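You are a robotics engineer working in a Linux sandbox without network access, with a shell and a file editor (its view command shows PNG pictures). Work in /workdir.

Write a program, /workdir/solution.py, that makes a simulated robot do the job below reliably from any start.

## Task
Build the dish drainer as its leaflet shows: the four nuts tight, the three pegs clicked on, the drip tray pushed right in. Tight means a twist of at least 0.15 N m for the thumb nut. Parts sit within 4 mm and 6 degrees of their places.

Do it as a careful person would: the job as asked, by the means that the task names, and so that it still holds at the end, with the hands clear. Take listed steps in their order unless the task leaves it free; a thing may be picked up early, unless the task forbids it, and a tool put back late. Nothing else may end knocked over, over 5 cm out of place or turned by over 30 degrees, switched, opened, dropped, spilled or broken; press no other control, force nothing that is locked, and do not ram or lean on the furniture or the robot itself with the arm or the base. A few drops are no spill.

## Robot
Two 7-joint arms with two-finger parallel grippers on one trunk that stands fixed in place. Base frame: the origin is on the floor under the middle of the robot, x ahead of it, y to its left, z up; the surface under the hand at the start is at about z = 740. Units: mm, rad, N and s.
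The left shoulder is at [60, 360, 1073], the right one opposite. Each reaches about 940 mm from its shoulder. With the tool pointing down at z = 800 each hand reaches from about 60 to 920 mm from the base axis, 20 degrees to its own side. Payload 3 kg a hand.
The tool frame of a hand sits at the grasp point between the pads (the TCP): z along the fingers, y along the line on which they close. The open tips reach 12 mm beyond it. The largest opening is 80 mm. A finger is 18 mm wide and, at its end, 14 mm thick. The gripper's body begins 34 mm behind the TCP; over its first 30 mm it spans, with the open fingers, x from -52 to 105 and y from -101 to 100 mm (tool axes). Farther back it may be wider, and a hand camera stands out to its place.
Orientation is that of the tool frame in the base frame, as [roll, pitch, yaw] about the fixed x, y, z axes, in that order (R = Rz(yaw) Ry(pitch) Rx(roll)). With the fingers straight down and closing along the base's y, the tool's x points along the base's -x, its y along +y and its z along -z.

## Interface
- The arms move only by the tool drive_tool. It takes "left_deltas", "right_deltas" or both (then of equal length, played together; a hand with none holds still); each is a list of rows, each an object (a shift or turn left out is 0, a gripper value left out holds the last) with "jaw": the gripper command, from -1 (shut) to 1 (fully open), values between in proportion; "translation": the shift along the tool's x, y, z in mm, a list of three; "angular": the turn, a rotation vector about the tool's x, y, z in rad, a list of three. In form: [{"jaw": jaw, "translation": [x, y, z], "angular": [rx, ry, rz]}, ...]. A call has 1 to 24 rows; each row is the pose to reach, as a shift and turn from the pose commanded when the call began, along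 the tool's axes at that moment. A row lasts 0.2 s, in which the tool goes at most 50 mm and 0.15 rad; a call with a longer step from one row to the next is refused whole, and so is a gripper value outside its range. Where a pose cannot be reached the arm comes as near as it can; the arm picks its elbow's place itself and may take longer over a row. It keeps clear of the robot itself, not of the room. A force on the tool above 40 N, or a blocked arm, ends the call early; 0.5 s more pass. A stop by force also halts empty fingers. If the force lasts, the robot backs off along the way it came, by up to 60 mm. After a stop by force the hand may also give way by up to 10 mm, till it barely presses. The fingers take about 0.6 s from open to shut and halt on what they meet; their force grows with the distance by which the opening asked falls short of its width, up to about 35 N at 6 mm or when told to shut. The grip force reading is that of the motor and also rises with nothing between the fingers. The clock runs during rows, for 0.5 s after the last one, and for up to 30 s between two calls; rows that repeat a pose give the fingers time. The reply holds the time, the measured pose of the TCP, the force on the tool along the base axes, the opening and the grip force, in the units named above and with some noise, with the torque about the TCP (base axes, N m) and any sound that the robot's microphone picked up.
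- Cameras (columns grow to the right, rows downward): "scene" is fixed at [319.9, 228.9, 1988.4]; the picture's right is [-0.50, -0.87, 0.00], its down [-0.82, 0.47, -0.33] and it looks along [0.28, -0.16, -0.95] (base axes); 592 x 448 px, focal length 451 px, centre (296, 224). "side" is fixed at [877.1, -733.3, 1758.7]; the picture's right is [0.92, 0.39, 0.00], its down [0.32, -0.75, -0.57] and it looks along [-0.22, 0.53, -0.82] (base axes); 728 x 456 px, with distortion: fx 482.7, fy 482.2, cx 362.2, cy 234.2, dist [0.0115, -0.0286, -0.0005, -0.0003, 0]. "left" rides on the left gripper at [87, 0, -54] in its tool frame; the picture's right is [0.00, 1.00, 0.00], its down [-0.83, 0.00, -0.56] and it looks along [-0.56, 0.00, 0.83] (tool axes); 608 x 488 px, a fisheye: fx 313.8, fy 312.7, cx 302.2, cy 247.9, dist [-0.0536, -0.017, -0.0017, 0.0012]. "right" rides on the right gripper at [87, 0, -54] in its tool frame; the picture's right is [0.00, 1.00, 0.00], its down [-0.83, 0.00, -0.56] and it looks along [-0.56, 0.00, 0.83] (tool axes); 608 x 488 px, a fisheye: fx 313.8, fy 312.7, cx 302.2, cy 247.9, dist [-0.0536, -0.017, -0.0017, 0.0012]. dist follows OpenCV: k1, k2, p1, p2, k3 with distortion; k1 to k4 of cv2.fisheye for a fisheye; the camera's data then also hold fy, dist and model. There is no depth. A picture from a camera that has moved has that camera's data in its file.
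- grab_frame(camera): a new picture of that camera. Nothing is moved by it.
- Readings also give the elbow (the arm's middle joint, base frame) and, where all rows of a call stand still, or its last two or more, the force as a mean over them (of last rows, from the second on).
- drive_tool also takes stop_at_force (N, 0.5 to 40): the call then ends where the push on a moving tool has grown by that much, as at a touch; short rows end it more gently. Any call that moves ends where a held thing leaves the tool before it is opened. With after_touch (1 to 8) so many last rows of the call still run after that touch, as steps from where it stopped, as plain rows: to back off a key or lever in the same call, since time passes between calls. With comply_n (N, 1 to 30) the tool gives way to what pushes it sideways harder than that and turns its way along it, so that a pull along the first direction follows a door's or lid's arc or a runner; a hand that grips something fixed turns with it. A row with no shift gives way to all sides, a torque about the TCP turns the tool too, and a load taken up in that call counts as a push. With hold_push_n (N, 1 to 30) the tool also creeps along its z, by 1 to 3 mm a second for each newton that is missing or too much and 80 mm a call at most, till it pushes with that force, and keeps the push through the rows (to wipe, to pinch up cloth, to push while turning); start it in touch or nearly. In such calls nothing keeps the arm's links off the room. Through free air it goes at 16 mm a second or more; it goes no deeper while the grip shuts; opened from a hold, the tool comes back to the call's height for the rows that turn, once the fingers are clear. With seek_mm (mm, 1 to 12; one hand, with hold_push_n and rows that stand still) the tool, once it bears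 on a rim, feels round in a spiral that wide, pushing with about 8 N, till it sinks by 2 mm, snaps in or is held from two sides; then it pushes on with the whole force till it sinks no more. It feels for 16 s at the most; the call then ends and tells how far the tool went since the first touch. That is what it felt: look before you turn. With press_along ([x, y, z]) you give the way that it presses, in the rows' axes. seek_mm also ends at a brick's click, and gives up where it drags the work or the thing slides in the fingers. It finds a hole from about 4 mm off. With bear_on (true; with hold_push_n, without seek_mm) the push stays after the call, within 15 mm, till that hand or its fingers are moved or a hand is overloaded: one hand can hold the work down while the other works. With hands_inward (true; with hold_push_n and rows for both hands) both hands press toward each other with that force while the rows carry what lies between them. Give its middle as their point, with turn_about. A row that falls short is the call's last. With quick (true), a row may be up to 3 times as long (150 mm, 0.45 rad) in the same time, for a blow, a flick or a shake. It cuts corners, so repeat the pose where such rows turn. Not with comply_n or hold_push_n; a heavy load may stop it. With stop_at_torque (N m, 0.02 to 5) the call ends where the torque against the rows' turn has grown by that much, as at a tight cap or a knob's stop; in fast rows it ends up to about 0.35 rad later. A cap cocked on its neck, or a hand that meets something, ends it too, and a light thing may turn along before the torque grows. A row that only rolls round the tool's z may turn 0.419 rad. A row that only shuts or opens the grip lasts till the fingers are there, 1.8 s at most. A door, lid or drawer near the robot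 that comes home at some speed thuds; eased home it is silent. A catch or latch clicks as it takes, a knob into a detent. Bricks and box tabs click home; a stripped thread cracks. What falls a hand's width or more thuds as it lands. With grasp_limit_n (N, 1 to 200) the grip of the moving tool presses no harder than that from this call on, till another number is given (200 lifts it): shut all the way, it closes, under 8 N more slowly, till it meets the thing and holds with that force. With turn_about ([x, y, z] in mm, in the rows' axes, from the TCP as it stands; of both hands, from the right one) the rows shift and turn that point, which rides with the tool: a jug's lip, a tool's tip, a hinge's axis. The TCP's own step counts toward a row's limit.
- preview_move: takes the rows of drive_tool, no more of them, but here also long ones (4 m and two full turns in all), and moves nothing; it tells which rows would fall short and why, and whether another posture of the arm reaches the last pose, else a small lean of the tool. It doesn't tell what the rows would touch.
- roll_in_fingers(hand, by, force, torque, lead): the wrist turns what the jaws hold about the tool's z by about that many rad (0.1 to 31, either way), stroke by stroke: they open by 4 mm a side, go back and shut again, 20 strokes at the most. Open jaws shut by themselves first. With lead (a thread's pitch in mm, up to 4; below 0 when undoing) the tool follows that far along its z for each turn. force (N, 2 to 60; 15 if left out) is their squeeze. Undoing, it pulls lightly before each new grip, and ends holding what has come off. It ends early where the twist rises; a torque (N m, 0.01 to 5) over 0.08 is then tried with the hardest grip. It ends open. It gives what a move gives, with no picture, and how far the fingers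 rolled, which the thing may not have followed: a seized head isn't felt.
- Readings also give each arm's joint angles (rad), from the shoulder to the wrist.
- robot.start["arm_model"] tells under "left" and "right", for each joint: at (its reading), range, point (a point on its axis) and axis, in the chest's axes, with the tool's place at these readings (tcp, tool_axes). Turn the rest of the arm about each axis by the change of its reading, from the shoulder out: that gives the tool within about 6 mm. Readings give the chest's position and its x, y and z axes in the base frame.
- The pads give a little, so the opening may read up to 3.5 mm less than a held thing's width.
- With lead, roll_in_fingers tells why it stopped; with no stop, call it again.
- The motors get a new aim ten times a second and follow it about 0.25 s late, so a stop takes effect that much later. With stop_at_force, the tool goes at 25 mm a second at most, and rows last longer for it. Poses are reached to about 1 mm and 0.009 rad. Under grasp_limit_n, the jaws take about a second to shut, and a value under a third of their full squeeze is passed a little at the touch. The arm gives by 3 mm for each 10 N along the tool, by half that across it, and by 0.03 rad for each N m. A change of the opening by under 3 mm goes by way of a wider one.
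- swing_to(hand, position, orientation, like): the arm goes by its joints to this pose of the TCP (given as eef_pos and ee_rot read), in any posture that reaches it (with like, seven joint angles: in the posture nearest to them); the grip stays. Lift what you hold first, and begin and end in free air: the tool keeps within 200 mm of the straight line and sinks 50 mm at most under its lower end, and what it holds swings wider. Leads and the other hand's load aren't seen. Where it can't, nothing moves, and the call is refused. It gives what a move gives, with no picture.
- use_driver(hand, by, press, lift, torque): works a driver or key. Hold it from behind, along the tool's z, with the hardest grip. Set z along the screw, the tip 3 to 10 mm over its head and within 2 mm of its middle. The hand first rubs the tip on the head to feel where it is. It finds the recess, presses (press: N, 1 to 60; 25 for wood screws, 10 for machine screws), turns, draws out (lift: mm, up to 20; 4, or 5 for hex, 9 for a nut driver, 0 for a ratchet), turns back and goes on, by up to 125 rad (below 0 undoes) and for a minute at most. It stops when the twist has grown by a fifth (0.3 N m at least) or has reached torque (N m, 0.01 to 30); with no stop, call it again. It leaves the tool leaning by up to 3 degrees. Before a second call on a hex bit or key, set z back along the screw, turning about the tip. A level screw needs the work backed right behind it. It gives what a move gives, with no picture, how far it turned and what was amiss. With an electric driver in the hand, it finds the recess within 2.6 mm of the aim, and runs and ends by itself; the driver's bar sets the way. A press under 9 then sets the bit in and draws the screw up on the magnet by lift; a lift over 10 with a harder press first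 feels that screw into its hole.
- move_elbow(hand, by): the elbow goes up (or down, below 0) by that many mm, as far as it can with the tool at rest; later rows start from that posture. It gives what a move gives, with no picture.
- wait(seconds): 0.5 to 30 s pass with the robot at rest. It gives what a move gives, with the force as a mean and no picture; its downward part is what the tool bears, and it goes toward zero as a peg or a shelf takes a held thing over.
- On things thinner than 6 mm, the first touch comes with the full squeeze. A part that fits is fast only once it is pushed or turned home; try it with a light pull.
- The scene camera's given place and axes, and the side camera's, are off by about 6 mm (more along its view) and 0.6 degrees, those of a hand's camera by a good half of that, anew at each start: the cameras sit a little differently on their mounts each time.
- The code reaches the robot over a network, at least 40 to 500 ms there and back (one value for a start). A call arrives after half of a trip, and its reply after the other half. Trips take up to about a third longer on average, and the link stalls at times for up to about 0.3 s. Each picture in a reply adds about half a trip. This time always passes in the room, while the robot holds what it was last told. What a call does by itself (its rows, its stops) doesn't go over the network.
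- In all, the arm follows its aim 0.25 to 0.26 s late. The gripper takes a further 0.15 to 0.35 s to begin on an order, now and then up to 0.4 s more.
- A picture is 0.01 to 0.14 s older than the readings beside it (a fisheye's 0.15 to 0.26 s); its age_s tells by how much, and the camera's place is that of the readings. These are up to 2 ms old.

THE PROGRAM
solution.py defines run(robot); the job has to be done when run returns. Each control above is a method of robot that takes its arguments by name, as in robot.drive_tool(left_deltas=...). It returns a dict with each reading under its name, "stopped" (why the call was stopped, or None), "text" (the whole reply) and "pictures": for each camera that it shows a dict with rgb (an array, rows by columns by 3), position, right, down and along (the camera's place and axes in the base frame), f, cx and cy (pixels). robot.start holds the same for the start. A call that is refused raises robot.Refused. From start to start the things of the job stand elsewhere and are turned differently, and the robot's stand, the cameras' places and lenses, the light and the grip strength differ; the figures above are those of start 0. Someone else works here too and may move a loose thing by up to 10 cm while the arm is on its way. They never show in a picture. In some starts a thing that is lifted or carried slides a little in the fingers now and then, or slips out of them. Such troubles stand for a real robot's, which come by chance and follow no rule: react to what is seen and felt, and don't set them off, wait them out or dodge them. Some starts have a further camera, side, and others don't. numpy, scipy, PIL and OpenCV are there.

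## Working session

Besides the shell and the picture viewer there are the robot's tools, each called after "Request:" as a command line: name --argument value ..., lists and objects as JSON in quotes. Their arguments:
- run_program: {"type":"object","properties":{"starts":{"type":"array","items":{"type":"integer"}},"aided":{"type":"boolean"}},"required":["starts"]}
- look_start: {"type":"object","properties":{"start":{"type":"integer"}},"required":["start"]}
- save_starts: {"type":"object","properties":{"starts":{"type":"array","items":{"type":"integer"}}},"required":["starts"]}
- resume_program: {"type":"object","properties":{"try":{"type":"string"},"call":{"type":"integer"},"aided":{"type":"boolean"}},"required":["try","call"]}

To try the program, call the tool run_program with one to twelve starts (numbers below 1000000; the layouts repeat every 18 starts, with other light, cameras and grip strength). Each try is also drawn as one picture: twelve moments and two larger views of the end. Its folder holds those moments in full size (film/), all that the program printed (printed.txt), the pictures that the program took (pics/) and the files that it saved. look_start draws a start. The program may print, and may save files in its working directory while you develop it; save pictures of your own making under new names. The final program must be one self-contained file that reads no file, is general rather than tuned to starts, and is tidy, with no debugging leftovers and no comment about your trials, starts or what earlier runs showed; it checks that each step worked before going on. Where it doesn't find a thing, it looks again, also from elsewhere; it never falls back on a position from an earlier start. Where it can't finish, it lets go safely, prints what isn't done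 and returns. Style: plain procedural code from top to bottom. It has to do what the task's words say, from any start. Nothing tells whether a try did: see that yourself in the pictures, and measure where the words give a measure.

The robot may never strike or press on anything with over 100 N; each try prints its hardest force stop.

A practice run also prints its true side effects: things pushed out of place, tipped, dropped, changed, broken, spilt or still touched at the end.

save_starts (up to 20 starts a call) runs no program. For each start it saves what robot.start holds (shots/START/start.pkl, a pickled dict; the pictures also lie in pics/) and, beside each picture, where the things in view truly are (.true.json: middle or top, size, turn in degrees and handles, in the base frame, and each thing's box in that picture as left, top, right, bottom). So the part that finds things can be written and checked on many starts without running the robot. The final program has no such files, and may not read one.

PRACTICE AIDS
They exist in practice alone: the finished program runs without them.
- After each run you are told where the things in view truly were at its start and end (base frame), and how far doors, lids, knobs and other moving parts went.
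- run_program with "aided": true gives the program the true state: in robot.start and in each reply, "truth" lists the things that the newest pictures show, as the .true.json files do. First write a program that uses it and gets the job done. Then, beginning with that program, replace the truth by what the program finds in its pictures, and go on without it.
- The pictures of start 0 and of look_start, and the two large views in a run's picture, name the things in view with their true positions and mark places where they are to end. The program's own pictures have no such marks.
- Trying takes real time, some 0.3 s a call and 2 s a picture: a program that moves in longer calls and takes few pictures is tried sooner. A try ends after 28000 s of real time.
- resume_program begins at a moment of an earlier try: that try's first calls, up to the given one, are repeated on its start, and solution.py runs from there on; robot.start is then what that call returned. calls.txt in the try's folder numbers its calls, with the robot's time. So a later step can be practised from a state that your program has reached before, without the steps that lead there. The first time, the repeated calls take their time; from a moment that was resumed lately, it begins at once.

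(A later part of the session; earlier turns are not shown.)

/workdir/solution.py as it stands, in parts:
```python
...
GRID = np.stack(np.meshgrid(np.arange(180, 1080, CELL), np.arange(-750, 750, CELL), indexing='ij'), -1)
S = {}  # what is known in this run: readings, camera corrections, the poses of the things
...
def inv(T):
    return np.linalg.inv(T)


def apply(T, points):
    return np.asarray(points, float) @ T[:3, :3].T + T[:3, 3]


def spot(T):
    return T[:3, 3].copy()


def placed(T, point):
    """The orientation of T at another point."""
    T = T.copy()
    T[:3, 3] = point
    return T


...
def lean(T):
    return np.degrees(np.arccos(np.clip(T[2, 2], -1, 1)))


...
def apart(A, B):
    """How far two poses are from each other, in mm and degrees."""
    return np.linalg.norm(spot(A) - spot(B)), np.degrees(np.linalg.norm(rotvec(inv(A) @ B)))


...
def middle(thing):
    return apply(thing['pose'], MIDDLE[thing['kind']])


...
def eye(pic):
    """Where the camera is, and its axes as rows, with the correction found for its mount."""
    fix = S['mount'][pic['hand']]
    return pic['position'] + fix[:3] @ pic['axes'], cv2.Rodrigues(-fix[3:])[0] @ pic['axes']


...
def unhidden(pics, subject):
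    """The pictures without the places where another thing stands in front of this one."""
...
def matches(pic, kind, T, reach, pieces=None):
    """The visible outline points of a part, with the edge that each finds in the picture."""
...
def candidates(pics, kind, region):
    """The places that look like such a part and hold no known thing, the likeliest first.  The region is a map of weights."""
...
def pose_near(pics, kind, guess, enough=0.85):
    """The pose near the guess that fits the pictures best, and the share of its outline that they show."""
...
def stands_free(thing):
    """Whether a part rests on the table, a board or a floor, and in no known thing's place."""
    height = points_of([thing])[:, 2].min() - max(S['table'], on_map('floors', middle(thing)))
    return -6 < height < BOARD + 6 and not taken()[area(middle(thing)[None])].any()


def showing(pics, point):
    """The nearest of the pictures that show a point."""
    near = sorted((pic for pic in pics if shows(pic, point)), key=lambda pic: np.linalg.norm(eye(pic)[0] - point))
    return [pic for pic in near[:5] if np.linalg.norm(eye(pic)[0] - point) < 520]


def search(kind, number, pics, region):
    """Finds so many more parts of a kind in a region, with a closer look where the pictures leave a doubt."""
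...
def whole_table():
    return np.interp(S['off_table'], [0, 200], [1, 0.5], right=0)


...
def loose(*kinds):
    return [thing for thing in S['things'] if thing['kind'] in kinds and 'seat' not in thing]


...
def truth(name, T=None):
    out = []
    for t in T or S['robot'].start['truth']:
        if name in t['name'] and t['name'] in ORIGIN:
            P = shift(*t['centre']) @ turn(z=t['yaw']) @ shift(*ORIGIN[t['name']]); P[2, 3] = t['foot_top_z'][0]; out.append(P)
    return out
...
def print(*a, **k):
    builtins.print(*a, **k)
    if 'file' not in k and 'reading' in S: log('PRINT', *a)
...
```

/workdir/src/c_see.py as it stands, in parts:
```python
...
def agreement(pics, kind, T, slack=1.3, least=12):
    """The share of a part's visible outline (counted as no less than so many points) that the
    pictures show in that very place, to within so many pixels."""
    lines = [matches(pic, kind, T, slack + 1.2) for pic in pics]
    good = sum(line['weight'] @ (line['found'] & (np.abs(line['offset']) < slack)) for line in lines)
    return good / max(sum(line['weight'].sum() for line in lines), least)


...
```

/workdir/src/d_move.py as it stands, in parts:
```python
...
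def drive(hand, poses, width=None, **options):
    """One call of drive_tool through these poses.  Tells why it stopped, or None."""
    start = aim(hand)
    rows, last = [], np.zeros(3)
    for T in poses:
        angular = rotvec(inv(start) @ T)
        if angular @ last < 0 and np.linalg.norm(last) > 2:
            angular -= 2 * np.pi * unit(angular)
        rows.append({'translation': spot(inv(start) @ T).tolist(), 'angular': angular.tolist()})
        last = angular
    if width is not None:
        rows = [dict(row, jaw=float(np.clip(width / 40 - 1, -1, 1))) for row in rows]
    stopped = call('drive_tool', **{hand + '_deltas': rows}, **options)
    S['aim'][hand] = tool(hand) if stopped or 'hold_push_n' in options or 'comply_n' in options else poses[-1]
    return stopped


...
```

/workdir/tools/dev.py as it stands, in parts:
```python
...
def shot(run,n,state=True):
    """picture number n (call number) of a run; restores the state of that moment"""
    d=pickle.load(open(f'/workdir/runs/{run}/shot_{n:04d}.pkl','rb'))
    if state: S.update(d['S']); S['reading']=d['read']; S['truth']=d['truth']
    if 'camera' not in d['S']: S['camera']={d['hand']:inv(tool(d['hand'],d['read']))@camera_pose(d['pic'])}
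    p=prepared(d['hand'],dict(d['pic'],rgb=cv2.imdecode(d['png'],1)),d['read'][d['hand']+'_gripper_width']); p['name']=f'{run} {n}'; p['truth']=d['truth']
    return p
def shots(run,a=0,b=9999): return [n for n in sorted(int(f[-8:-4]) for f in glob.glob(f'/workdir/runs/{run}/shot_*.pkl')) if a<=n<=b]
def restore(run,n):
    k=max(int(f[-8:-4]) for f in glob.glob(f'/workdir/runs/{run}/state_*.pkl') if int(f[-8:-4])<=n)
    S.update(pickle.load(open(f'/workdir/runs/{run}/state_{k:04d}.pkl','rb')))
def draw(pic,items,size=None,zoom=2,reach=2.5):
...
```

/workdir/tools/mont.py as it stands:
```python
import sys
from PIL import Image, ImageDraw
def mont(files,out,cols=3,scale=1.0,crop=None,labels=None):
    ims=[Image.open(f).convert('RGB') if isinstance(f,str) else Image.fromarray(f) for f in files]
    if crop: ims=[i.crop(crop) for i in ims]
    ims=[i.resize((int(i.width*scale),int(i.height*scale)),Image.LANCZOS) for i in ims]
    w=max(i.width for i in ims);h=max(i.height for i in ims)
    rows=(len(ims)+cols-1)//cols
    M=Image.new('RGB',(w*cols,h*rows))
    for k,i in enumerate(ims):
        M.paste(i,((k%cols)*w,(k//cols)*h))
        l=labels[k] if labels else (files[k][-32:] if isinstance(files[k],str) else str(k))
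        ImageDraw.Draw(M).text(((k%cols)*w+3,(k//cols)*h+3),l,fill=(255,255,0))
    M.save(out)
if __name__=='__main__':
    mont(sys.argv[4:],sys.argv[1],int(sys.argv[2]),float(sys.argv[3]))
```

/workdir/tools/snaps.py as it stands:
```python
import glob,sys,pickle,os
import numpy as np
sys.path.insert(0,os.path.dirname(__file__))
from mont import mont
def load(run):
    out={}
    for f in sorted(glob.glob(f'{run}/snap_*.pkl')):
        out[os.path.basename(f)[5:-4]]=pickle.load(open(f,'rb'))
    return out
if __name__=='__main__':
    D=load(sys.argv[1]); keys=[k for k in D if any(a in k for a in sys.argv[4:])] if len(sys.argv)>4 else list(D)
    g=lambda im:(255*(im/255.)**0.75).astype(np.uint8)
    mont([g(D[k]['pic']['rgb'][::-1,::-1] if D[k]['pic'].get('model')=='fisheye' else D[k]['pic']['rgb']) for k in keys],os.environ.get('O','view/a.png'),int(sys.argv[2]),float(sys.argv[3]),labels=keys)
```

```bash
cd /workdir; sed -n '/== fit_tray/,/== mount cup/p' runs/029_start44/dev.log | cut -c1-220 | head -40; grep -n "push_tray\|start_tray" runs/029_start44/calls.log | cut -c1-300 | sed 's/drive_tool//; s/<fit_tray<<module><_run_code<_run_module_as_main//; s/ q \[.*//' | head -60
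```

```text
 194.5 #72  == fit_tray
 213.0 #79  located tray [494.4 438.5 748.9] y-96.9 t[0.3 0.1] 0.97 ERR [-0.4 -0.5  0.9] y0 tilt 0
 229.6 #88  closed left tray cost 0.6 pitch 0 w 2.6 path 0
 232.4 #90  regard [-0.3 -0.4 -0.7] r[ 1.9 -0.1  0.1] 1.00 ERR [ 0.2 -1.   1.7] y-0 tilt 2
 247.7 #96  lowered [0.3 0.7 1.1] y0.1 t[0.1 0. ] [-0.3  0.1 -0.6] True
 260.3 #103  located tray [368.4 -14.4 740.1] y-89.8 t[ 0.5 -0.3] 0.91 ERR [-0.5 -0.5  0.2] y0 tilt 0
 260.3 #103  drainer [0.4 0.7 0. ] y-0.1 t[0. 0.] 2
 286.8 #115  closed right tray cost 0.3 pitch 0 w 2.6 path 0
 323.8 #131  pushed None left [   0.  -127.6    0. ] y-0.0 t[0. 0.]
 333.8 #136  drainer [ 1.4  3.8 -0. ] y1.5 t[0. 0.] 2
 333.8 #136  on seat tray NOT SEEN ERR [17.7 -4.9  0.8] y7 tilt 0
 347.3 #141  pushed None left [   0.  -127.6    0. ] y-0.0 t[0. 0.]
 347.3 #141  PRINT Setback: the tray is not right in.
 347.3 #141  RECOVER
 350.9 #143  FIND AGAIN tray
 371.7 #154  found tray ['[427.  -16.8 739.6] y-95.4 t[-0.2 -0.3]']
 381.2 #159  located tray [426.9 -17.4 739.2] y-95.8 t[-1.5  0.2] 0.89 ERR [-0.3 -0.7 -1.2] y0 tilt 0
 396.2 #166  closed left tray cost 0.8 pitch 0 w 2.9 path 0
 399.0 #168  regard [ 0.1 -0.1 -8.7] r[2.4 6.9 0.2] 0.83 ERR [ 0.1 -0.7  9.1] y-1 tilt 12
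 413.2 #176  lowered [-1.2  1.1  8.2] y0.1 t[-0.2  0.2] [ 0.1 -0.1  1.4] True
 426.4 #184  located tray [375.1 -19.4 740. ] y-88.2 t[ 0.4 -0.3] 0.88 ERR [ 0.2 -1.   0.1] y-0 tilt 0
 426.4 #184  drainer [ 0.3 -0.6 -0. ] y-0.1 t[0. 0.] 2
 451.2 #196  closed right tray cost 0.2 pitch 0 w 2.4 path 0
 498.2 #214  pushed True left [0.  0.8 0. ] y0.0 t[0. 0.]
 509.7 #220  drainer [0.1 0.2 0. ] y-0.0 t[0. 0.] 2
 509.7 #220  on seat tray [0.8 1.3 0. ] y0.4 t[0. 0.] ERR [ 0.1 -0.   0.8] y1 tilt 0
 509.7 #220  == mount cup
1620.0 #709  == fit_tray
1630.0 #714  drainer [0.6 0.6 0. ] y-0.1 t[0. 0.] 2
1630.0 #714  on seat tray [0.3 1.8 0. ] y0.4 t[0. 0.] ERR [-0.3  0.6  0.8] y1 tilt 0
1630.0 #714  == inspect
1637.5 #718  drainer [-0.7  0.2  0. ] y-0.1 t[0. 0.] 2
1637.5 #718  on seat cup [0.5 0.1 0.1] y-178.6 t[0. 0.] ERR [-0.6 -0.7  0.4] y-1 tilt 0
1648.2 #725  drainer [ 0.8 -0.1  0. ] y0.2 t[0. 0.] 2
1648.2 #725  on seat peg [-0.4 -0.2 -0.9] y112.7 t[ 0.1 -0. ] ERR [-0.8 -0.8  0.2] y5 tilt 0
1657.7 #731  drainer [-0.7 -0.4 -0. ] y-0.0 t[0. 0.] 2
1657.7 #731  on seat peg [-0.1  0.3 -0.6] y52.9 t[-0.  -0.1] ERR [-1.  -0.3 -0.4] y6 tilt 0
1665.7 #736  drainer [0. 0. 0.] y0.1 t[0. 0.] 2
1665.7 #736  on seat peg [-0.1  0.3 -1.3] y118.2 t[-0.   0.2] ERR [-0.2 -0.4 -0.2] y-6 tilt 0
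1665.7 #736  == park
51: 200.9 #73 drive travel<park<travel<views<locate<take<start_tray  r 11 [ -91.4 -367.1 -107.1] {}  [ 470.4 -367.3 1052.7] F [-0.2  0.   0. ] M [-0.02, -0.03, -0.03] w 80.2
52: 204.3 #74 drive travel<park<travel<views<locate<take<start_tray  r 10 [  36.   -53.8 -276.6] {}  [ 431.6 -419.7 1330.2] F [-0.6  0.   0.3] M [0.04, 0.02, 0.03] w 80.2
53: 205.3 #75 raise_elbow travel<park<travel<views<locate<take<start_tray move_elbow r 0 [] {'hand': 'right', 'by': 13.00362437025774}  [ 431.8 -419.7 1330.1] F [-0.1  0.9  0. ] M [-0.01, 0.0, -0.04] w 80.2
54: 208.9 #76 drive travel<views<locate<take<start_tray<fit_tray  l 14 [-10.2  18.5 415.7] {}  [440.7 438.  914.7] F [ 0.3  0.9 -0.9] M [0.04, 0.01, 0.01] w 80.3
55: 213.0 #78 drive travel<views<locate<take<start_tray<fit_tray  l 15 [-44.6 -53.2   0. ] {}  [485.3 385.6 913.9] F [-0.1  0.3  0.7] M [-0.03, 0.03, 0.01] w 80.3
56: 217.2 #80 drive travel<close_on<take<start_tray<fit_tray  l 9 [46.2 13.8 22.6] {}  [463.6 342.1 891.6] F [-0.2  0.2  0.5] M [0.0, 0.01, 0.0] w 20.3
57: 219.5 #81 drive travel<close_on<take<start_tray<fit_tray  l 8 [ 18.4 -11.9  75.2] {}  [450.7 323.3 817.3] F [ 0.7 -0.3  1.1] M [0.01, -0.02, -0.03] w 20.3
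58: 222.9 #83 drive move<close_on<take<start_tray<fit_tray  l 9 [-0. -0. 50.] {'stop_at_force': 8}  [450.2 322.9 766.5] F [-0.3 -0.4 -0.2] M [-0.03, 0.01, 0.02] w 20.3
59: 224.2 #84 drive move<settle<close_on<take<start_tray<fit_tray  l 3 [-0.   0.4 -0.2] {}  [450.2 322.9 766.6] F [0.16 0.08 0.04] M [0.01, 0.0, 0.01] w 20.3
60: 225.4 #85 drive move<settle<close_on<take<start_tray<fit_tray  l 3 [-0.   0.4 -0.1] {}  [450.5 324.  767. ] F [0.03 0.12 0.12] M [0.02, 0.0, 0.02] w 20.3
61: 226.7 #86 drive move<settle<close_on<take<start_tray<fit_tray  l 3 [ 0.1 -0.3  0.2] {}  [450.5 324.  767.1] F [-0.19 -0.29 -0.4 ] M [0.0, -0.02, 0.0] w 20.3
62: 227.9 #87 drive move<settle<close_on<take<start_tray<fit_tray  l 3 [ 0.1 -0.3  0.2] {}  [450.5 324.  767.1] F [-0.3   0.15 -0.35] M [-0.03, 0.01, 0.0] w 20.3
63: 229.6 #88 drive grip<close_on<take<start_tray<fit_tray  l 3 [-0. -0.  0.] {'grasp_limit_n': 200}  [450.4 323.5 767. ] F [-0.18 -0.02 -0.09] M [0.09, 0.12, 0.06] w 2.6
64: 232.4 #89 drive move<take<start_tray<fit_tray  l 8 [  0.2  -0.1 -45. ] {'stop_at_force': 20}  [450.3 323.1 811.1] F [ 0.2  0.  -1.2] M [-0.21, 0.05, 0.03] w 2.6
65: 237.0 #91 drive travel<put_down<start_tray<fit_tray  l 16 [ -33.2 -256.3  -90.7] {}  [452.3  65.4 902.5] F [ 0.7  0.6 -2. ] M [-0.26, 0.03, -0.03] w 2.6
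66: 240.9 #92 drive travel<put_down<start_tray<fit_tray  l 16 [ 104.1 -205.1   99.5] {}  [ 338.  -134.1  802.6] F [-0.4  0.  -2. ] M [-0.18, 0.02, -0.01] w 2.6
67: 241.9 #93 raise_elbow travel<put_down<start_tray<fit_tray move_elbow l 0 [] {'hand': 'left', 'by': 17.07461957780015}  [ 337.7 -134.1  802.7] F [-0.4 -1.4 -1.7] M [-0.2, 0.03, -0.01] w 2.6
68: 244.7 #94 drive move<lower<put_down<start_tray<fit_tray  l 9 [-0.1 -1.3 38. ] {'stop_at_force': 5}  [ 337.1 -134.1  765.5] F [-0.8  0.5 -2.3] M [-0.21, 0.07, 0.03] w 2.6
69: 245.9 #95 drive move<settle<lower<put_down<start_tray<fit_tray  l 3 [-0.3  0.5  0.6] {}  [ 337.4 -133.4  764.7] F [-0.04  0.21 -1.79] M [-0.18, 0.02, 0.03] w 2.6
70: 247.7 #96 drive move<lower<put_down<start_tray<fit_tray  l 9 [-0.  -0.4 11. ] {'stop_at_force': 4} STOP stopped in row 6 (left hand): the force on the tool changed by as much as was asked; the c [ 338.2 -133.6  758.8] F [-0.3  0.1 -0.6] M [-0.21, 0.01, -0.01] w 2.6
71: 249.4 #97 drive grip<release<put_down<start_tray<fit_tray  l 3 [0. 0. 0.] {}  [ 337.8 -133.4  758.8] F [ 0.22 -0.07  0.21] M [0.0, -0.02, 0.0] w 19.5
72: 251.4 #98 drive move<release<put_down<start_tray<fit_tray  l 7 [  0.   0. -50.] {}  [ 337.3 -134.8  808.3] F [-0.4  1.6  0.1] M [0.04, 0.01, -0.02] w 19.5
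73: 255.1 #99 drive travel<views<locate<start_tray<fit_tray  l 9 [ 21.3 105.9 -93.2] {}  [316.5 -32.  904.8] F [-0.4  0.1 -0.2] M [0.02, 0.0, 0.01] w 79.9
74: 258.1 #101 drive travel<views<locate<start_tray<fit_tray  l 9 [-39.   29.7   0. ] {}  [343.7   9.8 904.6] F [ 0.   0.  -0.2] M [-0.02, -0.01, 0.02] w 79.9
75: 260.3 #102 drive travel<views<locate<start_tray<fit_tray  l 8 [ 6.6 33.2  0.3] {}  [358.   39.8 905. ] F [ 0.3 -0.5  0.7] M [0.0, -0.01, 0.02] w 79.9
76: 265.5 #104 drive travel<park<travel<close_on<start_tray<fit_tray  l 10 [ 292.8  140.5 -139.2] {}  [ 445.8  351.4 1044.4] F [0.4 0.5 0.2] M [0.0, -0.03, -0.02] w 79.9
77: 268.9 #105 drive travel<park<travel<close_on<start_tray<fit_tray  l 10 [  33.6   68.  -283.7] {}  [ 431.2  421.9 1328.8] F [-0.3  0.3 -0.8] M [-0.02, 0.02, 0.02] w 79.9
78: 270.0 #106 travel park<travel<close_on<start_tray<fit_tray wait l 0 [] {'seconds': 0.5}  [ 431.2  421.9 1328.8] F [-0.28 -0.07 -0.04] M [0.02, 0.03, -0.01] w 79.9
79: 273.6 #107 drive travel<close_on<start_tray<fit_tray  r 13 [-41.5 213.7 357.4] {}  [ 469.7 -204.8  972.9] F [-0.6  0.8 -0.7] M [0.01, -0.03, 0.05] w 19.7
80: 274.7 #108 travel close_on<start_tray<fit_tray wait r 0 [] {'seconds': 0.5}  [ 469.9 -204.7  972.9] F [-0.19  0.02 -0.03] M [0.07, 0.01, -0.03] w 19.7
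81: 278.0 #109 drive travel<close_on<start_tray<fit_tray  r 13 [128.6 320.7 145. ] {}  [339.5 104.8 807.5] F [-1.7  0.5 -0.2] M [0.0, -0.02, -0.02] w 19.7
82: 281.4 #111 drive move<close_on<start_tray<fit_tray  r 9 [ 0.  0. 50.] {'stop_at_force': 8}  [340.3 104.8 757.7] F [-0.3 -0.1  0.3] M [0.01, -0.02, 0.0] w 19.7
83: 282.7 #112 drive move<settle<close_on<start_tray<fit_tray  r 3 [ 2.4  0.2 -0.6] {}  [337.7 104.3 758.7] F [-0.25  0.21  0.07] M [-0.01, -0.03, 0.0] w 19.7
84: 283.9 #113 drive move<settle<close_on<start_tray<fit_tray  r 3 [-0.1  0.5  0.3] {}  [338.  105.3 757.4] F [ 0.32 -0.18 -0.1 ] M [0.0, 0.0, 0.01] w 19.7
85: 285.2 #114 drive move<settle<close_on<start_tray<fit_tray  r 3 [ 0.1 -0.2 -0.6] {}  [338.1 105.1 758.5] F [-0.14 -0.22  0.21] M [0.03, -0.05, 0.0] w 19.7
86: 286.8 #115 drive grip<close_on<start_tray<fit_tray  r 3 [0. 0. 0.] {'grasp_limit_n': 200}  [338.  105.1 758.5] F [ 0.06 -0.25  0.07] M [0.02, -0.06, -0.07] w 2.6
87: 288.0 #116 drive move<start_tray<fit_tray  r 2 [-0.9 -0.1 -0.9] {'stop_at_force': 4}  [338.1 105.  759.2] F [ 0.7 -0.1 -0.7] M [0.04, 0.01, 0.03] w 2.6
88: 289.3 #117 drive move<settle<start_tray<fit_tray  r 3 [-1.3  0.7 -0.1] {}  [339.7 105.9 759.1] F [0.25 0.22 0.38] M [-0.01, 0.01, -0.02] w 2.6
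89: 292.6 #118 drive move<start_tray<fit_tray  r 18 [-68.7  -0.7   0.5] {'stop_at_force': 4} STOP stopped in row 13 (right hand): the force on the tool changed by as much as was asked; the [387.8 104.8 758.4] F [-1.  -0.5  0. ] M [0.04, 0.31, -0.27] w 2.6
90: 294.7 #119 drive move<start_tray<fit_tray  r 9 [-21.    0.7  -1. ] {'stop_at_force': 4} STOP stopped in row 7 (right hand): the force on the tool changed by as much as was asked; the  [400.6 105.7 759.5] F [-2.6  0.2 -1.6] M [0.01, -0.02, -0.68] w 3.5
91: 296.6 #120 drive move<start_tray<fit_tray  r 6 [-8.3 -0.5  0. ] {'stop_at_force': 4}  [409.1 104.9 759.3] F [-3.   0.7  0.7] M [0.0, -0.03, -0.71] w 4.2
92: 298.2 #121 drive grip<release<start_tray<fit_tray  r 3 [0. 0. 0.] {}  [410.3 104.8 760. ] F [-0.86  0.24 -0.49] M [0.01, -0.03, 0.01] w 20.6
93: 300.3 #122 drive move<release<start_tray<fit_tray  r 7 [  0.  -0. -50.] {}  [410.1 104.7 811. ] F [-0.8 -0.6 -0.2] M [-0.01, -0.01, 0.04] w 20.6
94: 304.7 #123 drive travel<park<travel<push_tray<fit_tray  r 13 [ -77.6 -368.5 -166.5] {}  [ 499.2 -260.9  976.4] F [ 0.3 -0.1 -0.4] M [-0.01, 0.02, -0.05] w 20.6
95: 308.0 #124 drive travel<park<travel<push_tray<fit_tray  r 13 [  64.2 -179.4 -344.4] {}  [ 428.4 -420.1 1329.6] F [ 0.8  0.5 -0.7] M [-0.02, -0.02, 0.01] w 20.6
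96: 308.9 #125 raise_elbow travel<park<travel<push_tray<fit_tray move_elbow r 0 [] {'hand': 'right', 'by': 12.866107233636512}  [ 428.4 -420.1 1329.5] F [ 0.5 -0.2  0.8] M [-0.03, -0.03, -0.01] w 20.6
97: 312.3 #126 drive travel<push_tray<fit_tray  l 12 [-19.8 -78.6 322.4] {}  [ 450.5  341.6 1007.1] F [-0.3  0.7  0. ] M [-0.02, -0.06, 0.01] w 16.2
98: 315.4 #127 drive travel<push_tray<fit_tray  l 12 [-101.  -235.    36.6] {}  [399.  109.2 910.3] F [ 0.3  0.7 -0.2] M [0.0, 0.0, -0.01] w 16.2
99: 318.3 #128 drive travel<push_tray<fit_tray  l 11 [-190.9  -22.3   22.2] {}  [287.2 -14.3 810.8] F [ 0.1  0.9 -0.3] M [0.0, 0.0, 0.02] w 16.2
100: 319.2 #129 raise_elbow travel<push_tray<fit_tray move_elbow l 0 [] {'hand': 'left', 'by': 12.534400570297521}  [287.3 -14.2 810.9] F [ 0.1  0.  -0.2] M [-0.02, 0.05, -0.03] w 16.2
101: 321.9 #130 drive move<push_tray<fit_tray  l 9 [-0. -0. 50.] {'stop_at_force': 4} STOP stopped in row 7 (left hand): the force on the tool changed by as much as was asked; the c [299.1 -14.3 773.9] F [-0.5  0.4  1.3] M [0.01, 0.0, 0.0] w 16.5
102: 323.8 #131 drive move<push_tray<fit_tray  l 6 [ -3.5   0.  -40.1] {}  [283.9 -13.3 811.2] F [-1.1  0.6 -0.2] M [0.02, 0.01, -0.01] w 16.5
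106: 338.8 #137 drive travel<push_tray<fit_tray  l 12 [-0.8 -8.5 29.4] {}  [298.1 -13.2 837.3] F [ 0.   0.1 -0.1] M [0.0, 0.0, -0.04] w 16.7
107: 341.9 #138 drive travel<push_tray<fit_tray  l 12 [-12.2  -7.4  24.4] {}  [292.3 -23.1 810.7] F [-0.1  0.4  0.2] M [-0.02, 0.0, 0.02] w 16.7
108: 342.8 #139 raise_elbow travel<push_tray<fit_tray move_elbow l 0 [] {'hand': 'left', 'by': 11.941812614349828}  [292.4 -23.2 810.7] F [0.1 0.2 0.1] M [0.02, -0.02, 0.02] w 16.7
109: 345.4 #140 drive move<push_tray<fit_tray  l 9 [ 0.  0. 50.] {'stop_at_force': 4} STOP stopped in row 7 (left hand): the force on the tool changed by as much as was asked; the c [303.6 -23.3 774.8] F [ 0.  -0.3  1.7] M [0.0, -0.01, 0.02] w 16.6
110: 347.3 #141 drive move<push_tray<fit_tray  l 6 [ -4.4  -0.5 -39.5] {}  [287.4 -22.6 811.2] F [ 1.1 -0.3  0.7] M [0.01, 0.01, 0.02] w 16.7
121: 376.2 #155 drive travel<views<locate<take<start_tray<fit_tray  l 8 [-102.3    9.4  137.7] {}  [468.9 -50.4 905.2] F [-0.2  0.9 -0.3] M [0.02, 0.01, 0.03] w 79.8
122: 377.2 #156 raise_elbow travel<views<locate<take<start_tray<fit_tray move_elbow l 0 [] {'hand': 'left', 'by': 15.172385965945978}  [468.6 -50.8 905.1] F [ 0.3  0.6 -0.3] M [-0.03, -0.03, -0.01] w 79.8
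123: 381.2 #158 drive travel<views<locate<take<start_tray<fit_tray  l 15 [-44.6 -53.2   0. ] {}  [468.9  18.7 904.7] F [ 0.5 -0.1  1.3] M [0.04, 0.02, -0.01] w 79.8
```

```bash
cd /workdir; for r in runs/02[6-9]_*; do [ -f $r/calls.log ] && grep " move<start_tray" $r/calls.log | sed 's/ q \[.*//; s/drive move<start_tray[^ ]* drive_tool//; s/STOP stopped.*the c* *\[/STOP [/; s/{.stop_at_force.: 4}//' | awk -v r=${r#runs/} 'NR>1{print r, $0}' | cut -c1-150; done | grep -v " [rl] 2 \["
```

```text
026_start1  269.5 #107  r 19 [-70.2   0.6  -0.1]   [394.5 106.8 757.4] F [-0.5  0.4  0.3] M [0.0, 0.11, 0.01] w 2.7
026_start12  292.4 #120  r 18 [-68.3  -0.5   0.4]   [407.5  79.3 756.8] F [ 0.4 -1.   0.1] M [0.0, 0.08, -0.04] w 2.7
026_start3  413.5 #176  l 19 [-70.6   0.1  -0.6]   [382.1  64.5 757.6] F [-0.2  0.   0.5] M [-0.04, 0.1, -0.01] w 2.6
026_start6  359.5 #140  l 19 [-71.7  -0.4   0. ]   [412.3 -62.5 758.7] F [-0.3 -1.1 -0.8] M [0.01, 0.08, -0.05] w 2.5
027_start18  316.4 #129  l 19 [-70.2   0.3  -0.4]   [520.   77.  758.7] F [-0.8  0.7 -0.1] M [-0.02, 0.12, -0.04] w 2.8
027_start20  474.3 #168  l 19 [-70.5   0.5  -0.8]   [513.1  79.7 758.8] F [ 0.7  0.7 -0.2] M [-0.06, 0.09, 0.06] w 2.7
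027_start22  295.3 #118  r 18 [-69.4  -0.1  -0.1]   [408.3 106.8 757.8] F [-0.2  0.1 -0.8] M [0.03, -0.06, -0.01] w 2.9
027_start23  346.8 #121  l 19 [-70.   -0.3  -0.3]   [409.6  63.4 758.9] F [-0.2 -0.7 -1. ] M [0.05, 0.07, 0.04] w 3.0
027_start25  312.2 #123  l 18 [-69.7   1.5  -0.4]   [414.9 -49.7 758.4] F [-0.7 -2.5 -0.7] M [-0.03, 0.15, 0.0] w 2.6
027_start27  291.2 #118  l 14 [-48.9   0.7   0.4]   [480.  185.7 756.6] F [-1.  -0.1 -0.2] M [0.09, -0.04, -0.04] w 2.7
028_start21  293.4 #119  l 18 [-69.9   0.7   1.6]   [416.8  76.7 757.9] F [ 0.3 -0.6 -0.3] M [0.03, 0.06, -0.03] w 2.3
028_start23  431.2 #162  l 18 [-70.    0.1   0.9]   [409.2  64.4 757.8] F [ 0.6  0.2 -1.4] M [0.02, -0.04, -0.04] w 2.6
028_start24  396.6 #160  l 18 [-69.7   1.1   0.3]   [394.9 -79.4 758.1] F [-0.2 -1.4 -0.5] M [0.01, 0.12, -0.02] w 2.6
028_start26  329.4 #131  l 19 [-71.    0.    0.3]   [ 409.3 -120.   757.9] F [ 0.   0.1 -0.7] M [-0.12, 0.07, -0.03] w 2.6
028_start27  325.0 #137  l 14 [-49.8   0.1   1.3]  STOP [451.  191.  756.7] F [ 0.8 -0.3 -0.9] M [-0.02, 0.07, 0.05] w 2.5
028_start27  327.8 #138  l 11 [-32.4  -0.7  -0.9]   [482.7 185.  756.7] F [ 0.2 -0.7  0. ] M [0.04, -0.06, -0.04] w 2.5
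028_start29  316.5 #141  l 18 [-69.3  -1.    0.1]   [407.   34.2 757. ] F [-0.1 -0.5 -0.6] M [-0.04, 0.1, 0.07] w 2.7
028_start31  378.0 #144  l 19 [-70.2  -0.3   0.2]   [384.7 -63.4 757.3] F [-0.3  0.6 -0.7] M [0.02, -0.06, 0.01] w 2.7
028_start32  321.8 #136  r 19 [-70.7  -0.1   0.1]   [409.   76.2 758.3] F [-0.2 -0.5  0.6] M [0.03, -0.06, -0.04] w 2.7
028_start33  309.8 #113  l 18 [-69.    0.9   1. ]   [408.9 -77.9 757.9] F [-0.6  0.1 -0.6] M [-0.05, 0.09, 0.03] w 2.6
028_start34  382.7 #157  l 18 [-69.7   0.6   0.5]   [418.5  22.1 756.8] F [-0.2 -0.4  0.4] M [-0.05, -0.11, 0.09] w 2.5
028_start35  710.0 #283  l 19 [-70.8  -0.7   0.4]   [ 431.5 -114.1  757.5] F [ 0.  -0.3  0. ] M [-0.01, 0.13, 0.04] w 2.9
029_start24  402.1 #169  l 18 [-69.4   0.2   0.9]   [396.4 -78.2 757.9] F [ 0.6 -0.9 -0.1] M [-0.06, -0.03, 0.02] w 2.6
029_start36  638.2 #268  l 18 [-69.8   0.    0.2]   [516.9  79.6 757.3] F [-0.2  0.5 -0.4] M [-0.08, -0.12, 0.05] w 2.5
029_start37  365.4 #137  r 19 [-70.7  -0.1   1.1]   [391.7 106.  756.8] F [ 0.6 -0.2  0.3] M [0.09, 0.16, -0.01] w 2.7
029_start38  459.0 #175  l 18 [-69.5  -0.2   1.8]   [508.4  77.1 758.3] F [ 0.9 -0.2 -1.3] M [-0.04, 0.06, -0.05] w 2.6
029_start39  359.7 #147  r 19 [-70.3  -0.2  -0.2]   [419.3  75.9 758.7] F [-0.5 -0.6  0. ] M [-0.04, -0.08, 0.0] w 2.5
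029_start40  368.2 #148  r 18 [-69.6  -0.1  -0.2]   [409.7 104.8 760.1] F [-0.2  2.4 -1. ] M [0.13, 0.13, 0.02] w 2.3
029_start41  433.6 #185  l 18 [-69.6  -0.1  -1.7]   [409.2  77.2 761.2] F [ 0.8  0.9 -1. ] M [0.07, 0.06, 0.04] w 2.7
029_start43  338.0 #135  l 18 [-69.3  -0.2  -0.9]   [411.2 -63.9 758.6] F [ 0.2 -0.7 -1. ] M [0.01, -0.07, -0.02] w 2.8
029_start44  292.6 #118  r 18 [-68.7  -0.7   0.5]  STOP [387.8 104.8 758.4] F [-1.  -0.5  0. ] M [0.04, 0.31, -0.27] w 2.6
029_start44  294.7 #119  r 9 [-21.    0.7  -1. ]  STOP [400.6 105.7 759.5] F [-2.6  0.2 -1.6] M [0.01, -0.02, -0.68] w 3.5
029_start44  296.6 #120  r 6 [-8.3 -0.5  0. ]   [409.1 104.9 759.3] F [-3.   0.7  0.7] M [0.0, -0.03, -0.71] w 4.2
029_start44  457.9 #199  r 18 [-69.8   0.    0.4]   [408.2  98.8 758.6] F [-1.1  0.4 -0.6] M [-0.06, -0.1, -0.01] w 2.4
029_start46  608.6 #263  l 19 [-70.7  -0.6   0.4]  STOP [385.9 -61.8 757.5] F [ 0.1 -0.4  0.8] M [0.03, 0.15, -0.06] w 2.8
029_start46  611.2 #264  l 9 [-21.1  -0.7  -1. ]   [406.8 -62.5 760.7] F [-0.2  0.9 -0.2] M [-0.07, 0.07, 0.03] w 2.8
029_start48  354.5 #153  r 19 [-71.2  -0.1   0.2]   [408.6  77.9 757.7] F [ 0.  -0.3  0.5] M [-0.03, 0.09, -0.03] w 2.9
029_start51  590.0 #231  l 19 [-70.4  -0.3   1. ]   [410.1 -76.1 758.2] F [-1.1  0.1 -0.8] M [-0.02, -0.03, 0.06] w 2.6
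```

```bash
cd /workdir; export OMP_NUM_THREADS=1; cat > /tmp/t4.py <<'E'
import sys,re; sys.path.insert(0,'/workdir/tools')
from dev import *
import solution as sol
rows=[]; keep=[]
for run in sorted(glob.glob('runs/02[89]_*')):
    run=run[5:]
    for l in open(f'runs/{run}/dev.log'):
        if 'located post' not in l: continue
        n=int(re.search(r'#(\d+)',l).group(1))
        if run=='029_start51' and n>360: continue
        loc=np.array(re.search(r'post \[(.*?)\]',l).group(1).split(),float)
        ns=shots(run,n-7,n)[-2:]
        for k in ns:
            p=shot(run,k)
            P=min(truth('square post',p['truth']),key=lambda T:np.linalg.norm(spot(T)-loc),default=None)
            if P is None or np.linalg.norm(spot(P)-loc)>4: continue
            post=min(loose('post'),key=lambda t:np.linalg.norm(spot(t['pose'])-loc))
            p=unhidden([p],post)[0]
            T=placed(P,loc)
            m=matches(p,'post',T,4)
            side=(m['piece']==0)&(np.abs(m['step'][:,2])>0.01)&m['found']&(m['point'][:,2]>70)
            cam=apply(inv(T),eye(p)[0]); az=np.degrees(np.arctan2(cam[1],cam[0]))%90; 
            d=np.linalg.norm(apply(T,m['point'])-eye(p)[0],axis=1)/p['f']
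            ids=np.sign(m['point'][:,0])*2+np.sign(m['point'][:,1]); u=np.unique(ids[side])
            if len(u)!=2 or min((side&(ids==i)).sum() for i in u)<5: continue
            w=sum(np.median((m['offset']*d)[side&(ids==i)]) for i in u)
            rows.append((min(az,90-az),w,np.hypot(*cam[:2]),d.mean()*p['f']))
a=np.array(rows); print(len(a))
for lo in range(0,45,5):
    s=(a[:,0]>=lo)&(a[:,0]<lo+5)
    if s.any(): print(lo,s.sum(),np.percentile(a[s,1],[10,50,90]).round(2),np.median(a[s,2:],0).round(0))
E
python3 /tmp/t4.py
```

```text
183
0 19 [-0.25 -0.14  0.01] [105. 162.]
5 10 [-1.   -0.28  0.21] [105. 163.]
10 12 [-0.53 -0.16  0.01] [107. 168.]
15 10 [-0.39 -0.2  -0.04] [104. 163.]
20 12 [-0.37 -0.21 -0.12] [107. 167.]
25 20 [-0.52 -0.22 -0.01] [104. 162.]
30 22 [-0.28 -0.18  0.06] [107. 167.]
35 39 [-0.37 -0.25 -0.07] [106. 163.]
40 39 [-0.39 -0.21 -0.07] [106. 165.]
```

```bash
cd /workdir; export OMP_NUM_THREADS=1; cat > /tmp/t5.py <<'E'
import sys,re; sys.path.insert(0,'/workdir/tools')
from dev import *
ims=[]
run='029_start51'
for n,loc in ((354,(818.7,-334.2,748.2)),(292,(739.7,-244.6,748.1))):
  for k in shots(run,n-7,n)[-2:]:
    p=shot(run,k); loc=np.array(loc)
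    P=min(truth('square post',p['truth']),key=lambda T:np.linalg.norm(spot(T)-loc))
    post=min(loose('post'),key=lambda t:np.linalg.norm(spot(t['pose'])-loc))
    p=unhidden([p],post)[0]; T=placed(P,loc)
    print(k,agreement([p],'post',T))
    ims.append(draw(p,[('post',T)],size=480,zoom=3))
cv2.imwrite('view/a.png',np.vstack([np.hstack(ims[:2]),np.hstack(ims[2:])])[:,:,::-1])
E
python3 /tmp/t5.py
```

```text
352 0.6675628764803477
354 0.2421571244003374
288 0.6674444046694977
292 0.714130749947745
```

View /workdir/view/a.png

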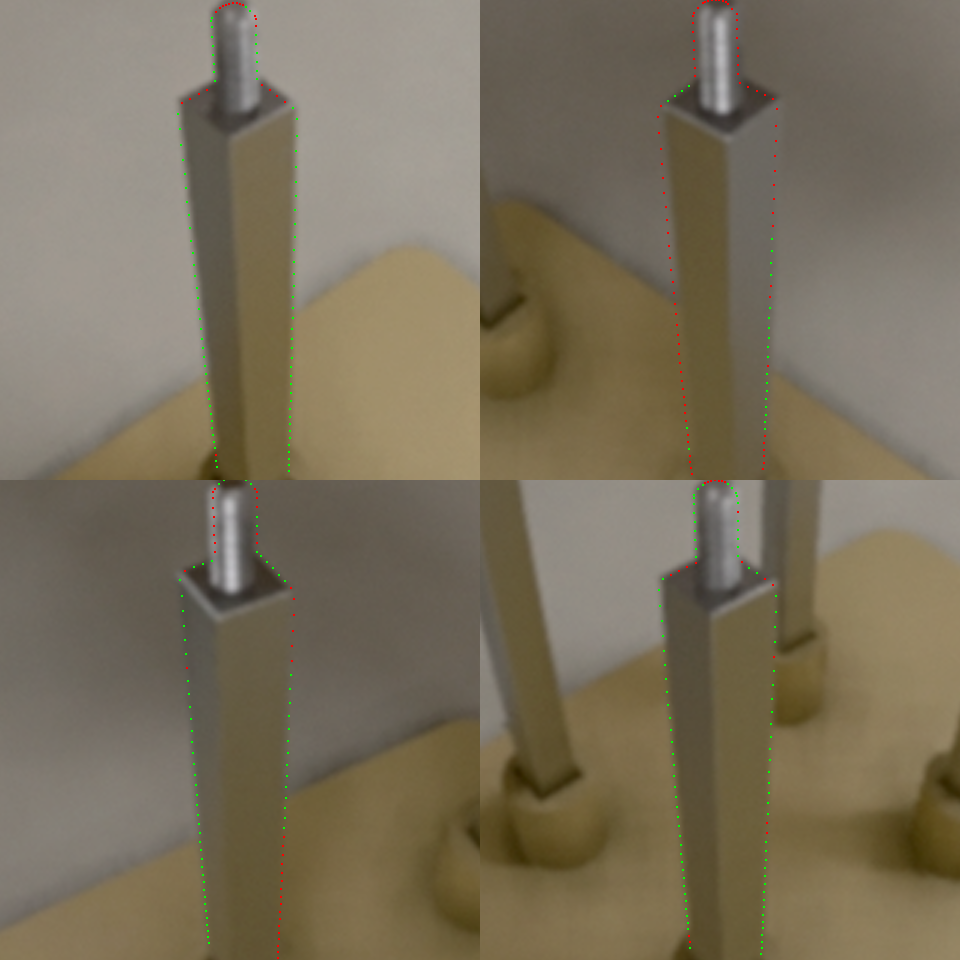

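```bash
cd /workdir; export OMP_NUM_THREADS=1; cat tools/offsurvey.py | head -40; cat > /tmp/t6.py <<'E'
import sys,re; sys.path.insert(0,'/workdir/tools')
from dev import *
import solution as sol
for run in sys.argv[1:]:
    dev=open(f'runs/{run}/dev.log').read().split('\n')
    n=[int(re.search(r'#(\d+)',l).group(1)) for l in dev if 'post is nowhere' in l or 'found post' in l][0]
    restore(run,n+400 if n<0 else 9999); ns=shots(run,0,n); shot(run,ns[-1]); 
    S['things']=[t for t in S['things'] if t['kind']!='post']; S['floors']=np.zeros(GRID.shape[:2])
    pics=[shot(run,k,False) for k in ns]
    TP=[]
    for p in pics:
        for T in truth('square post',p['truth']):
            if all(apart(T,U)[0]>5 for U in TP): TP.append(T)
    print(run,len(pics))
    for i,guess in enumerate(candidates(pics,'post',whole_table())):
        if i>=9: break
        thing={'kind':'post','pose':guess}; near=unhidden(showing(pics,middle(thing)),thing)
        if not near: continue
        T,share=pose_near(near,'post',guess,0.7); thing['pose']=T
        err=min(np.linalg.norm(spot(T)-spot(U)) for U in TP)
        print('  ',i,spot(guess)[:2],'TRUE' if err<4 else 'false %.0f'%err,'lean %.0f'%lean(T),'%.2f'%share,'slack2 %.2f'%(agreement(near,'post',T,2)-0.14*(lean(T)>3.5)),stands_free(thing),[(round(np.linalg.norm(eye(p)[0]-middle(thing))),round(agreement([p],'post',T),2)) for p in near])
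        if err<4: S['things'].append(thing)
E
(python3 /tmp/t6.py 029_start51 028_start35 029_start38 > /tmp/o1 &  python3 /tmp/t6.py 029_start36 029_start46 029_start41 > /tmp/o2; wait); cat /tmp/o1 /tmp/o2
```

```text
from dev import *
import solution as sol
for st in map(int,sys.argv[1:]):
    run=f'runs/020_start{st}'; t0=time.time()
    S['calibrated']=False
    sv=pics_of(run,'survey'); ca=pics_of(run,'calib')
    def vw(target,d,subject=None,pitches=(0,0),hand=None):
        if hand: return [p for p in ca if p['hand']==hand]
        print('   VIEW',target); return []
    sol.views=vw; sol.look_round=lambda:list(sv)
    print('###',st,len(sv),len(ca))
    try: survey()
    except Trouble as e: print('TROUBLE',e)
    S['truth']=pickle.load(open(run+'/truth.pkl','rb'))
    for t in S['things']:
        if t['kind']!='holder': print('  ',t['kind'],true_near(t))
    print('cpu',time.time()-t0)
029_start51 24
   0 [ 819. -336.] TRUE lean 0 0.94 slack2 0.94 True [(187, np.float64(0.96)), (243, np.float64(0.96)), (253, np.float64(0.97)), (291, np.float64(0.83)), (290, np.float64(0.94))]
   1 [ 819. -246.] TRUE lean 0 0.83 slack2 0.84 True [(220, np.float64(0.85)), (221, np.float64(0.64)), (255, np.float64(0.78)), (255, np.float64(0.86)), (279, np.float64(0.76))]
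   2 [ 738. -336.] TRUE lean 0 0.80 slack2 0.87 True [(171, np.float64(0.91)), (201, np.float64(0.69)), (247, np.float64(0.68)), (250, np.float64(0.96)), (257, np.float64(0.6))]
   3 [ 738. -246.] TRUE lean 0 0.81 slack2 0.84 True [(207, np.float64(0.72)), (208, np.float64(0.62)), (214, np.float64(0.65)), (243, np.float64(0.65)), (246, np.float64(0.92))]
   4 [348. 375.] false 804 lean 90 0.41 slack2 0.33 False [(353, np.float64(0.64)), (384, np.float64(0.62)), (415, np.float64(0.55)), (454, np.float64(0.41)), (491, np.float64(0.47))]
   5 [ 849. -339.] false 108 lean 88 0.26 slack2 0.27 True [(274, np.float64(0.38)), (325, np.float64(0.41)), (339, np.float64(0.48)), (374, np.float64(0.29)), (373, np.float64(0.48))]
   6 [312. 444.] false 811 lean 1 0.43 slack2 0.47 True [(268, np.float64(0.49)), (270, np.float64(0.61)), (324, np.float64(0.22)), (491, np.float64(0.06))]
   7 [975. 414.] false 714 lean 24 0.59 slack2 0.60 False [(446, np.float64(0.73))]
   8 [210. 576.] false 983 lean 6 0.35 slack2 0.42 True [(301, np.float64(0.63)), (368, np.float64(0.42)), (379, np.float64(0.0))]
028_start35 24
   0 [ 690. -333.] TRUE lean 0 0.88 slack2 0.93 True [(227, np.float64(0.88)), (234, np.float64(0.84)), (256, np.float64(0.92)), (257, np.float64(0.91)), (264, np.float64(0.88))]
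   1 [ 768. -336.] TRUE lean 0 0.87 slack2 0.93 True [(258, np.float64(0.77)), (262, np.float64(0.87)), (273, np.float64(0.96)), (280, np.float64(0.82)), (289, np.float64(0.99))]
   2 [ 690. -246.] TRUE lean 0 0.71 slack2 0.75 True [(158, np.float64(0.49)), (203, np.float64(0.88)), (205, np.float64(0.79)), (255, np.float64(0.66)), (255, np.float64(0.75))]
   3 [ 771. -246.] TRUE lean 0 0.82 slack2 0.87 True [(185, np.float64(0.83)), (219, np.float64(0.96)), (224, np.float64(0.94)), (257, np.float64(0.82)), (286, np.float64(0.55))]
   4 [876. 342.] false 594 lean 3 0.65 slack2 0.84 False [(350, np.float64(0.74)), (370, np.float64(0.77)), (469, np.float64(0.41))]
   5 [876. 318.] false 572 lean 3 0.66 slack2 0.74 True [(330, np.float64(0.79)), (343, np.float64(0.52)), (426, np.float64(0.69)), (429, np.float64(0.51))]
   6 [855. 306.] false 553 lean 4 0.64 slack2 0.54 True [(325, np.float64(0.55)), (336, np.float64(0.6)), (409, np.float64(0.51)), (413, np.float64(0.6))]
   7 [282. 414.] false 742 lean 93 0.31 slack2 0.38 False [(373, np.float64(0.53)), (549, np.float64(0.34))]
   8 [855. 330.] false 589 lean 2 0.66 slack2 0.74 True [(314, np.float64(0.55)), (332, np.float64(0.77)), (436, np.float64(0.62)), (516, np.float64(0.64))]
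029_start38 20
   0 [ 918. -294.] TRUE lean 0 0.93 slack2 0.94 True [(265, np.float64(0.96)), (313, np.float64(0.88)), (316, np.float64(0.93)), (346, np.float64(0.93)), (451, np.float64(0.91))]
   1 [ 918. -384.] TRUE lean 0 0.89 slack2 0.89 True [(293, np.float64(0.91)), (303, np.float64(0.91)), (318, np.float64(0.88)), (351, np.float64(0.85)), (384, np.float64(0.89))]
   2 [ 837. -384.] TRUE lean 0 0.87 slack2 0.89 True [(253, np.float64(0.74)), (259, np.float64(0.85)), (263, np.float64(0.94)), (302, np.float64(0.81)), (350, np.float64(0.89))]
   3 [ 840. -294.] TRUE lean 0 0.84 slack2 0.86 True [(232, np.float64(0.85)), (265, np.float64(0.78)), (274, np.float64(0.87)), (293, np.float64(0.94)), (324, np.float64(0.79))]
   4 [ 408. -519.] false 477 lean 22 0.60 slack2 0.63 True [(308, np.float64(0.74))]
   5 [ 393. -465.] false 455 lean 8 0.59 slack2 0.72 False [(252, np.float64(0.73))]
   6 [ 399. -393.] false 450 lean 3 0.46 slack2 0.57 True [(263, np.float64(0.56)), (389, np.float64(0.12)), (397, np.float64(0.46)), (419, np.float64(0.44))]
   7 [396. 402.] false 826 lean 0 0.58 slack2 0.56 False [(231, np.float64(0.76)), (403, np.float64(0.36))]
   8 [ 882. -390.] false 13 lean 2 0.35 slack2 0.56 True [(293, np.float64(0.55)), (287, np.float64(0.1)), (306, np.float64(0.78)), (341, np.float64(0.37)), (379, np.float64(0.59))]
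029_start36 22
   0 [ 918. -384.] TRUE lean 0 0.92 slack2 0.90 True [(269, np.float64(0.97)), (271, np.float64(0.82)), (352, np.float64(0.96))]
   1 [ 918. -294.] TRUE lean 1 0.93 slack2 0.97 True [(241, np.float64(0.97)), (304, np.float64(0.87)), (455, np.float64(0.93)), (508, np.float64(0.97))]
   2 [ 840. -384.] TRUE lean 0 0.89 slack2 0.91 True [(222, np.float64(0.83)), (234, np.float64(0.98)), (302, np.float64(0.88))]
   3 [ 837. -297.] TRUE lean 1 0.82 slack2 0.82 True [(200, np.float64(0.95)), (262, np.float64(0.6)), (326, np.float64(0.78)), (399, np.float64(0.98)), (458, np.float64(0.89))]
   4 [1047.  165.] false 463 lean 97 0.38 slack2 0.47 True [(431, np.float64(0.44)), (432, np.float64(0.78)), (482, np.float64(0.34)), (524, np.float64(0.66)), (532, np.float64(0.51))]
   5 [ 942. -303.] false 75 lean 80 0.39 slack2 0.48 False [(327, np.float64(0.6)), (368, np.float64(0.23)), (534, np.float64(0.7))]
   6 [987. 270.] false 657 lean 81 0.53 slack2 0.56 True [(368, np.float64(0.58)), (381, np.float64(0.6)), (383, np.float64(0.74)), (472, np.float64(0.76)), (521, np.float64(0.53))]
   7 [408. 402.] false 868 lean 20 0.43 slack2 0.49 True [(242, np.float64(0.7)), (420, np.float64(0.29))]
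   8 [1011.  288.] false 590 lean 3 0.49 slack2 0.52 True [(345, np.float64(0.44)), (350, np.float64(0.64)), (365, np.float64(0.42)), (520, np.float64(0.44))]
029_start46 16
   0 [ 639. -285.] TRUE lean 0 0.92 slack2 0.92 True [(282, np.float64(0.87)), (293, np.float64(0.99)), (361, np.float64(0.88)), (398, np.float64(0.94)), (406, np.float64(1.0))]
   1 [ 717. -195.] TRUE lean 0 0.94 slack2 0.94 True [(268, np.float64(0.94)), (287, np.float64(0.97)), (309, np.float64(1.0)), (334, np.float64(0.77)), (394, np.float64(1.0))]
   2 [ 720. -285.] TRUE lean 0 0.89 slack2 0.89 True [(281, np.float64(0.8)), (319, np.float64(0.93)), (418, np.float64(0.92)), (453, np.float64(0.98))]
   3 [ 639. -195.] TRUE lean 0 0.95 slack2 0.96 True [(204, np.float64(0.87)), (258, np.float64(1.0)), (335, np.float64(0.95)), (343, np.float64(0.97)), (365, np.float64(0.94))]
   4 [261. 702.] false 987 lean 4 0.67 slack2 0.69 False [(287, np.float64(0.81))]
   5 [234. 705.] false 1001 lean 16 0.67 slack2 0.69 False [(278, np.float64(0.81))]
   6 [285. 714.] false 975 lean 5 0.76 slack2 0.74 False [(208, np.float64(0.9))]
   7 [ 705. -267.] false 19 lean 1 0.54 slack2 0.54 True [(284, np.float64(0.12)), (286, np.float64(0.19)), (308, np.float64(0.84)), (372, np.float64(0.83)), (413, np.float64(0.69))]
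   8 [204. 702.] false 1056 lean 61 0.46 slack2 0.44 False [(369, np.float64(0.6))]
029_start41 14
   0 [ 627. -399.] TRUE lean 2 0.71 slack2 0.77 True [(254, np.float64(0.8)), (336, np.float64(0.57)), (369, np.float64(0.55)), (460, np.float64(0.89)), (517, np.float64(0.44))]
   1 [ 627. -309.] TRUE lean 2 0.67 slack2 0.75 True [(276, np.float64(0.38)), (288, np.float64(1.0)), (310, np.float64(0.82)), (349, np.float64(0.46)), (408, np.float64(0.92))]
   2 [ 708. -309.] TRUE lean 1 0.81 slack2 0.90 True [(273, np.float64(0.89)), (331, np.float64(0.46)), (347, np.float64(0.88)), (405, np.float64(0.86)), (461, np.float64(0.95))]
   3 [ 774. -342.] false 145 lean 84 0.24 slack2 0.35 False [(360, np.float64(0.36)), (456, np.float64(0.41))]
   4 [ 705. -399.] false 10 lean 2 0.85 slack2 0.89 True [(259, np.float64(0.92)), (392, np.float64(0.95)), (399, np.float64(0.17)), (510, np.float64(0.63))]
   5 [618. 426.] false 734 lean 89 0.50 slack2 0.61 True [(329, np.float64(0.89)), (388, np.float64(0.57)), (442, np.float64(0.62)), (516, np.float64(0.55))]
   6 [753. -66.] false 244 lean 2 0.47 slack2 0.57 False [(226, np.float64(0.85)), (241, np.float64(0.39)), (240, np.float64(0.3)), (251, np.float64(0.37)), (320, np.float64(0.34))]
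   7 [711. 420.] false 736 lean 90 0.62 slack2 0.65 True [(323, np.float64(0.71)), (446, np.float64(0.84)), (455, np.float64(0.78))]
   8 [606. 402.] false 717 lean 3 0.52 slack2 0.58 True [(261, np.float64(0.63)), (335, np.float64(0.85)), (377, np.float64(0.24)), (463, np.float64(0.27))]
```

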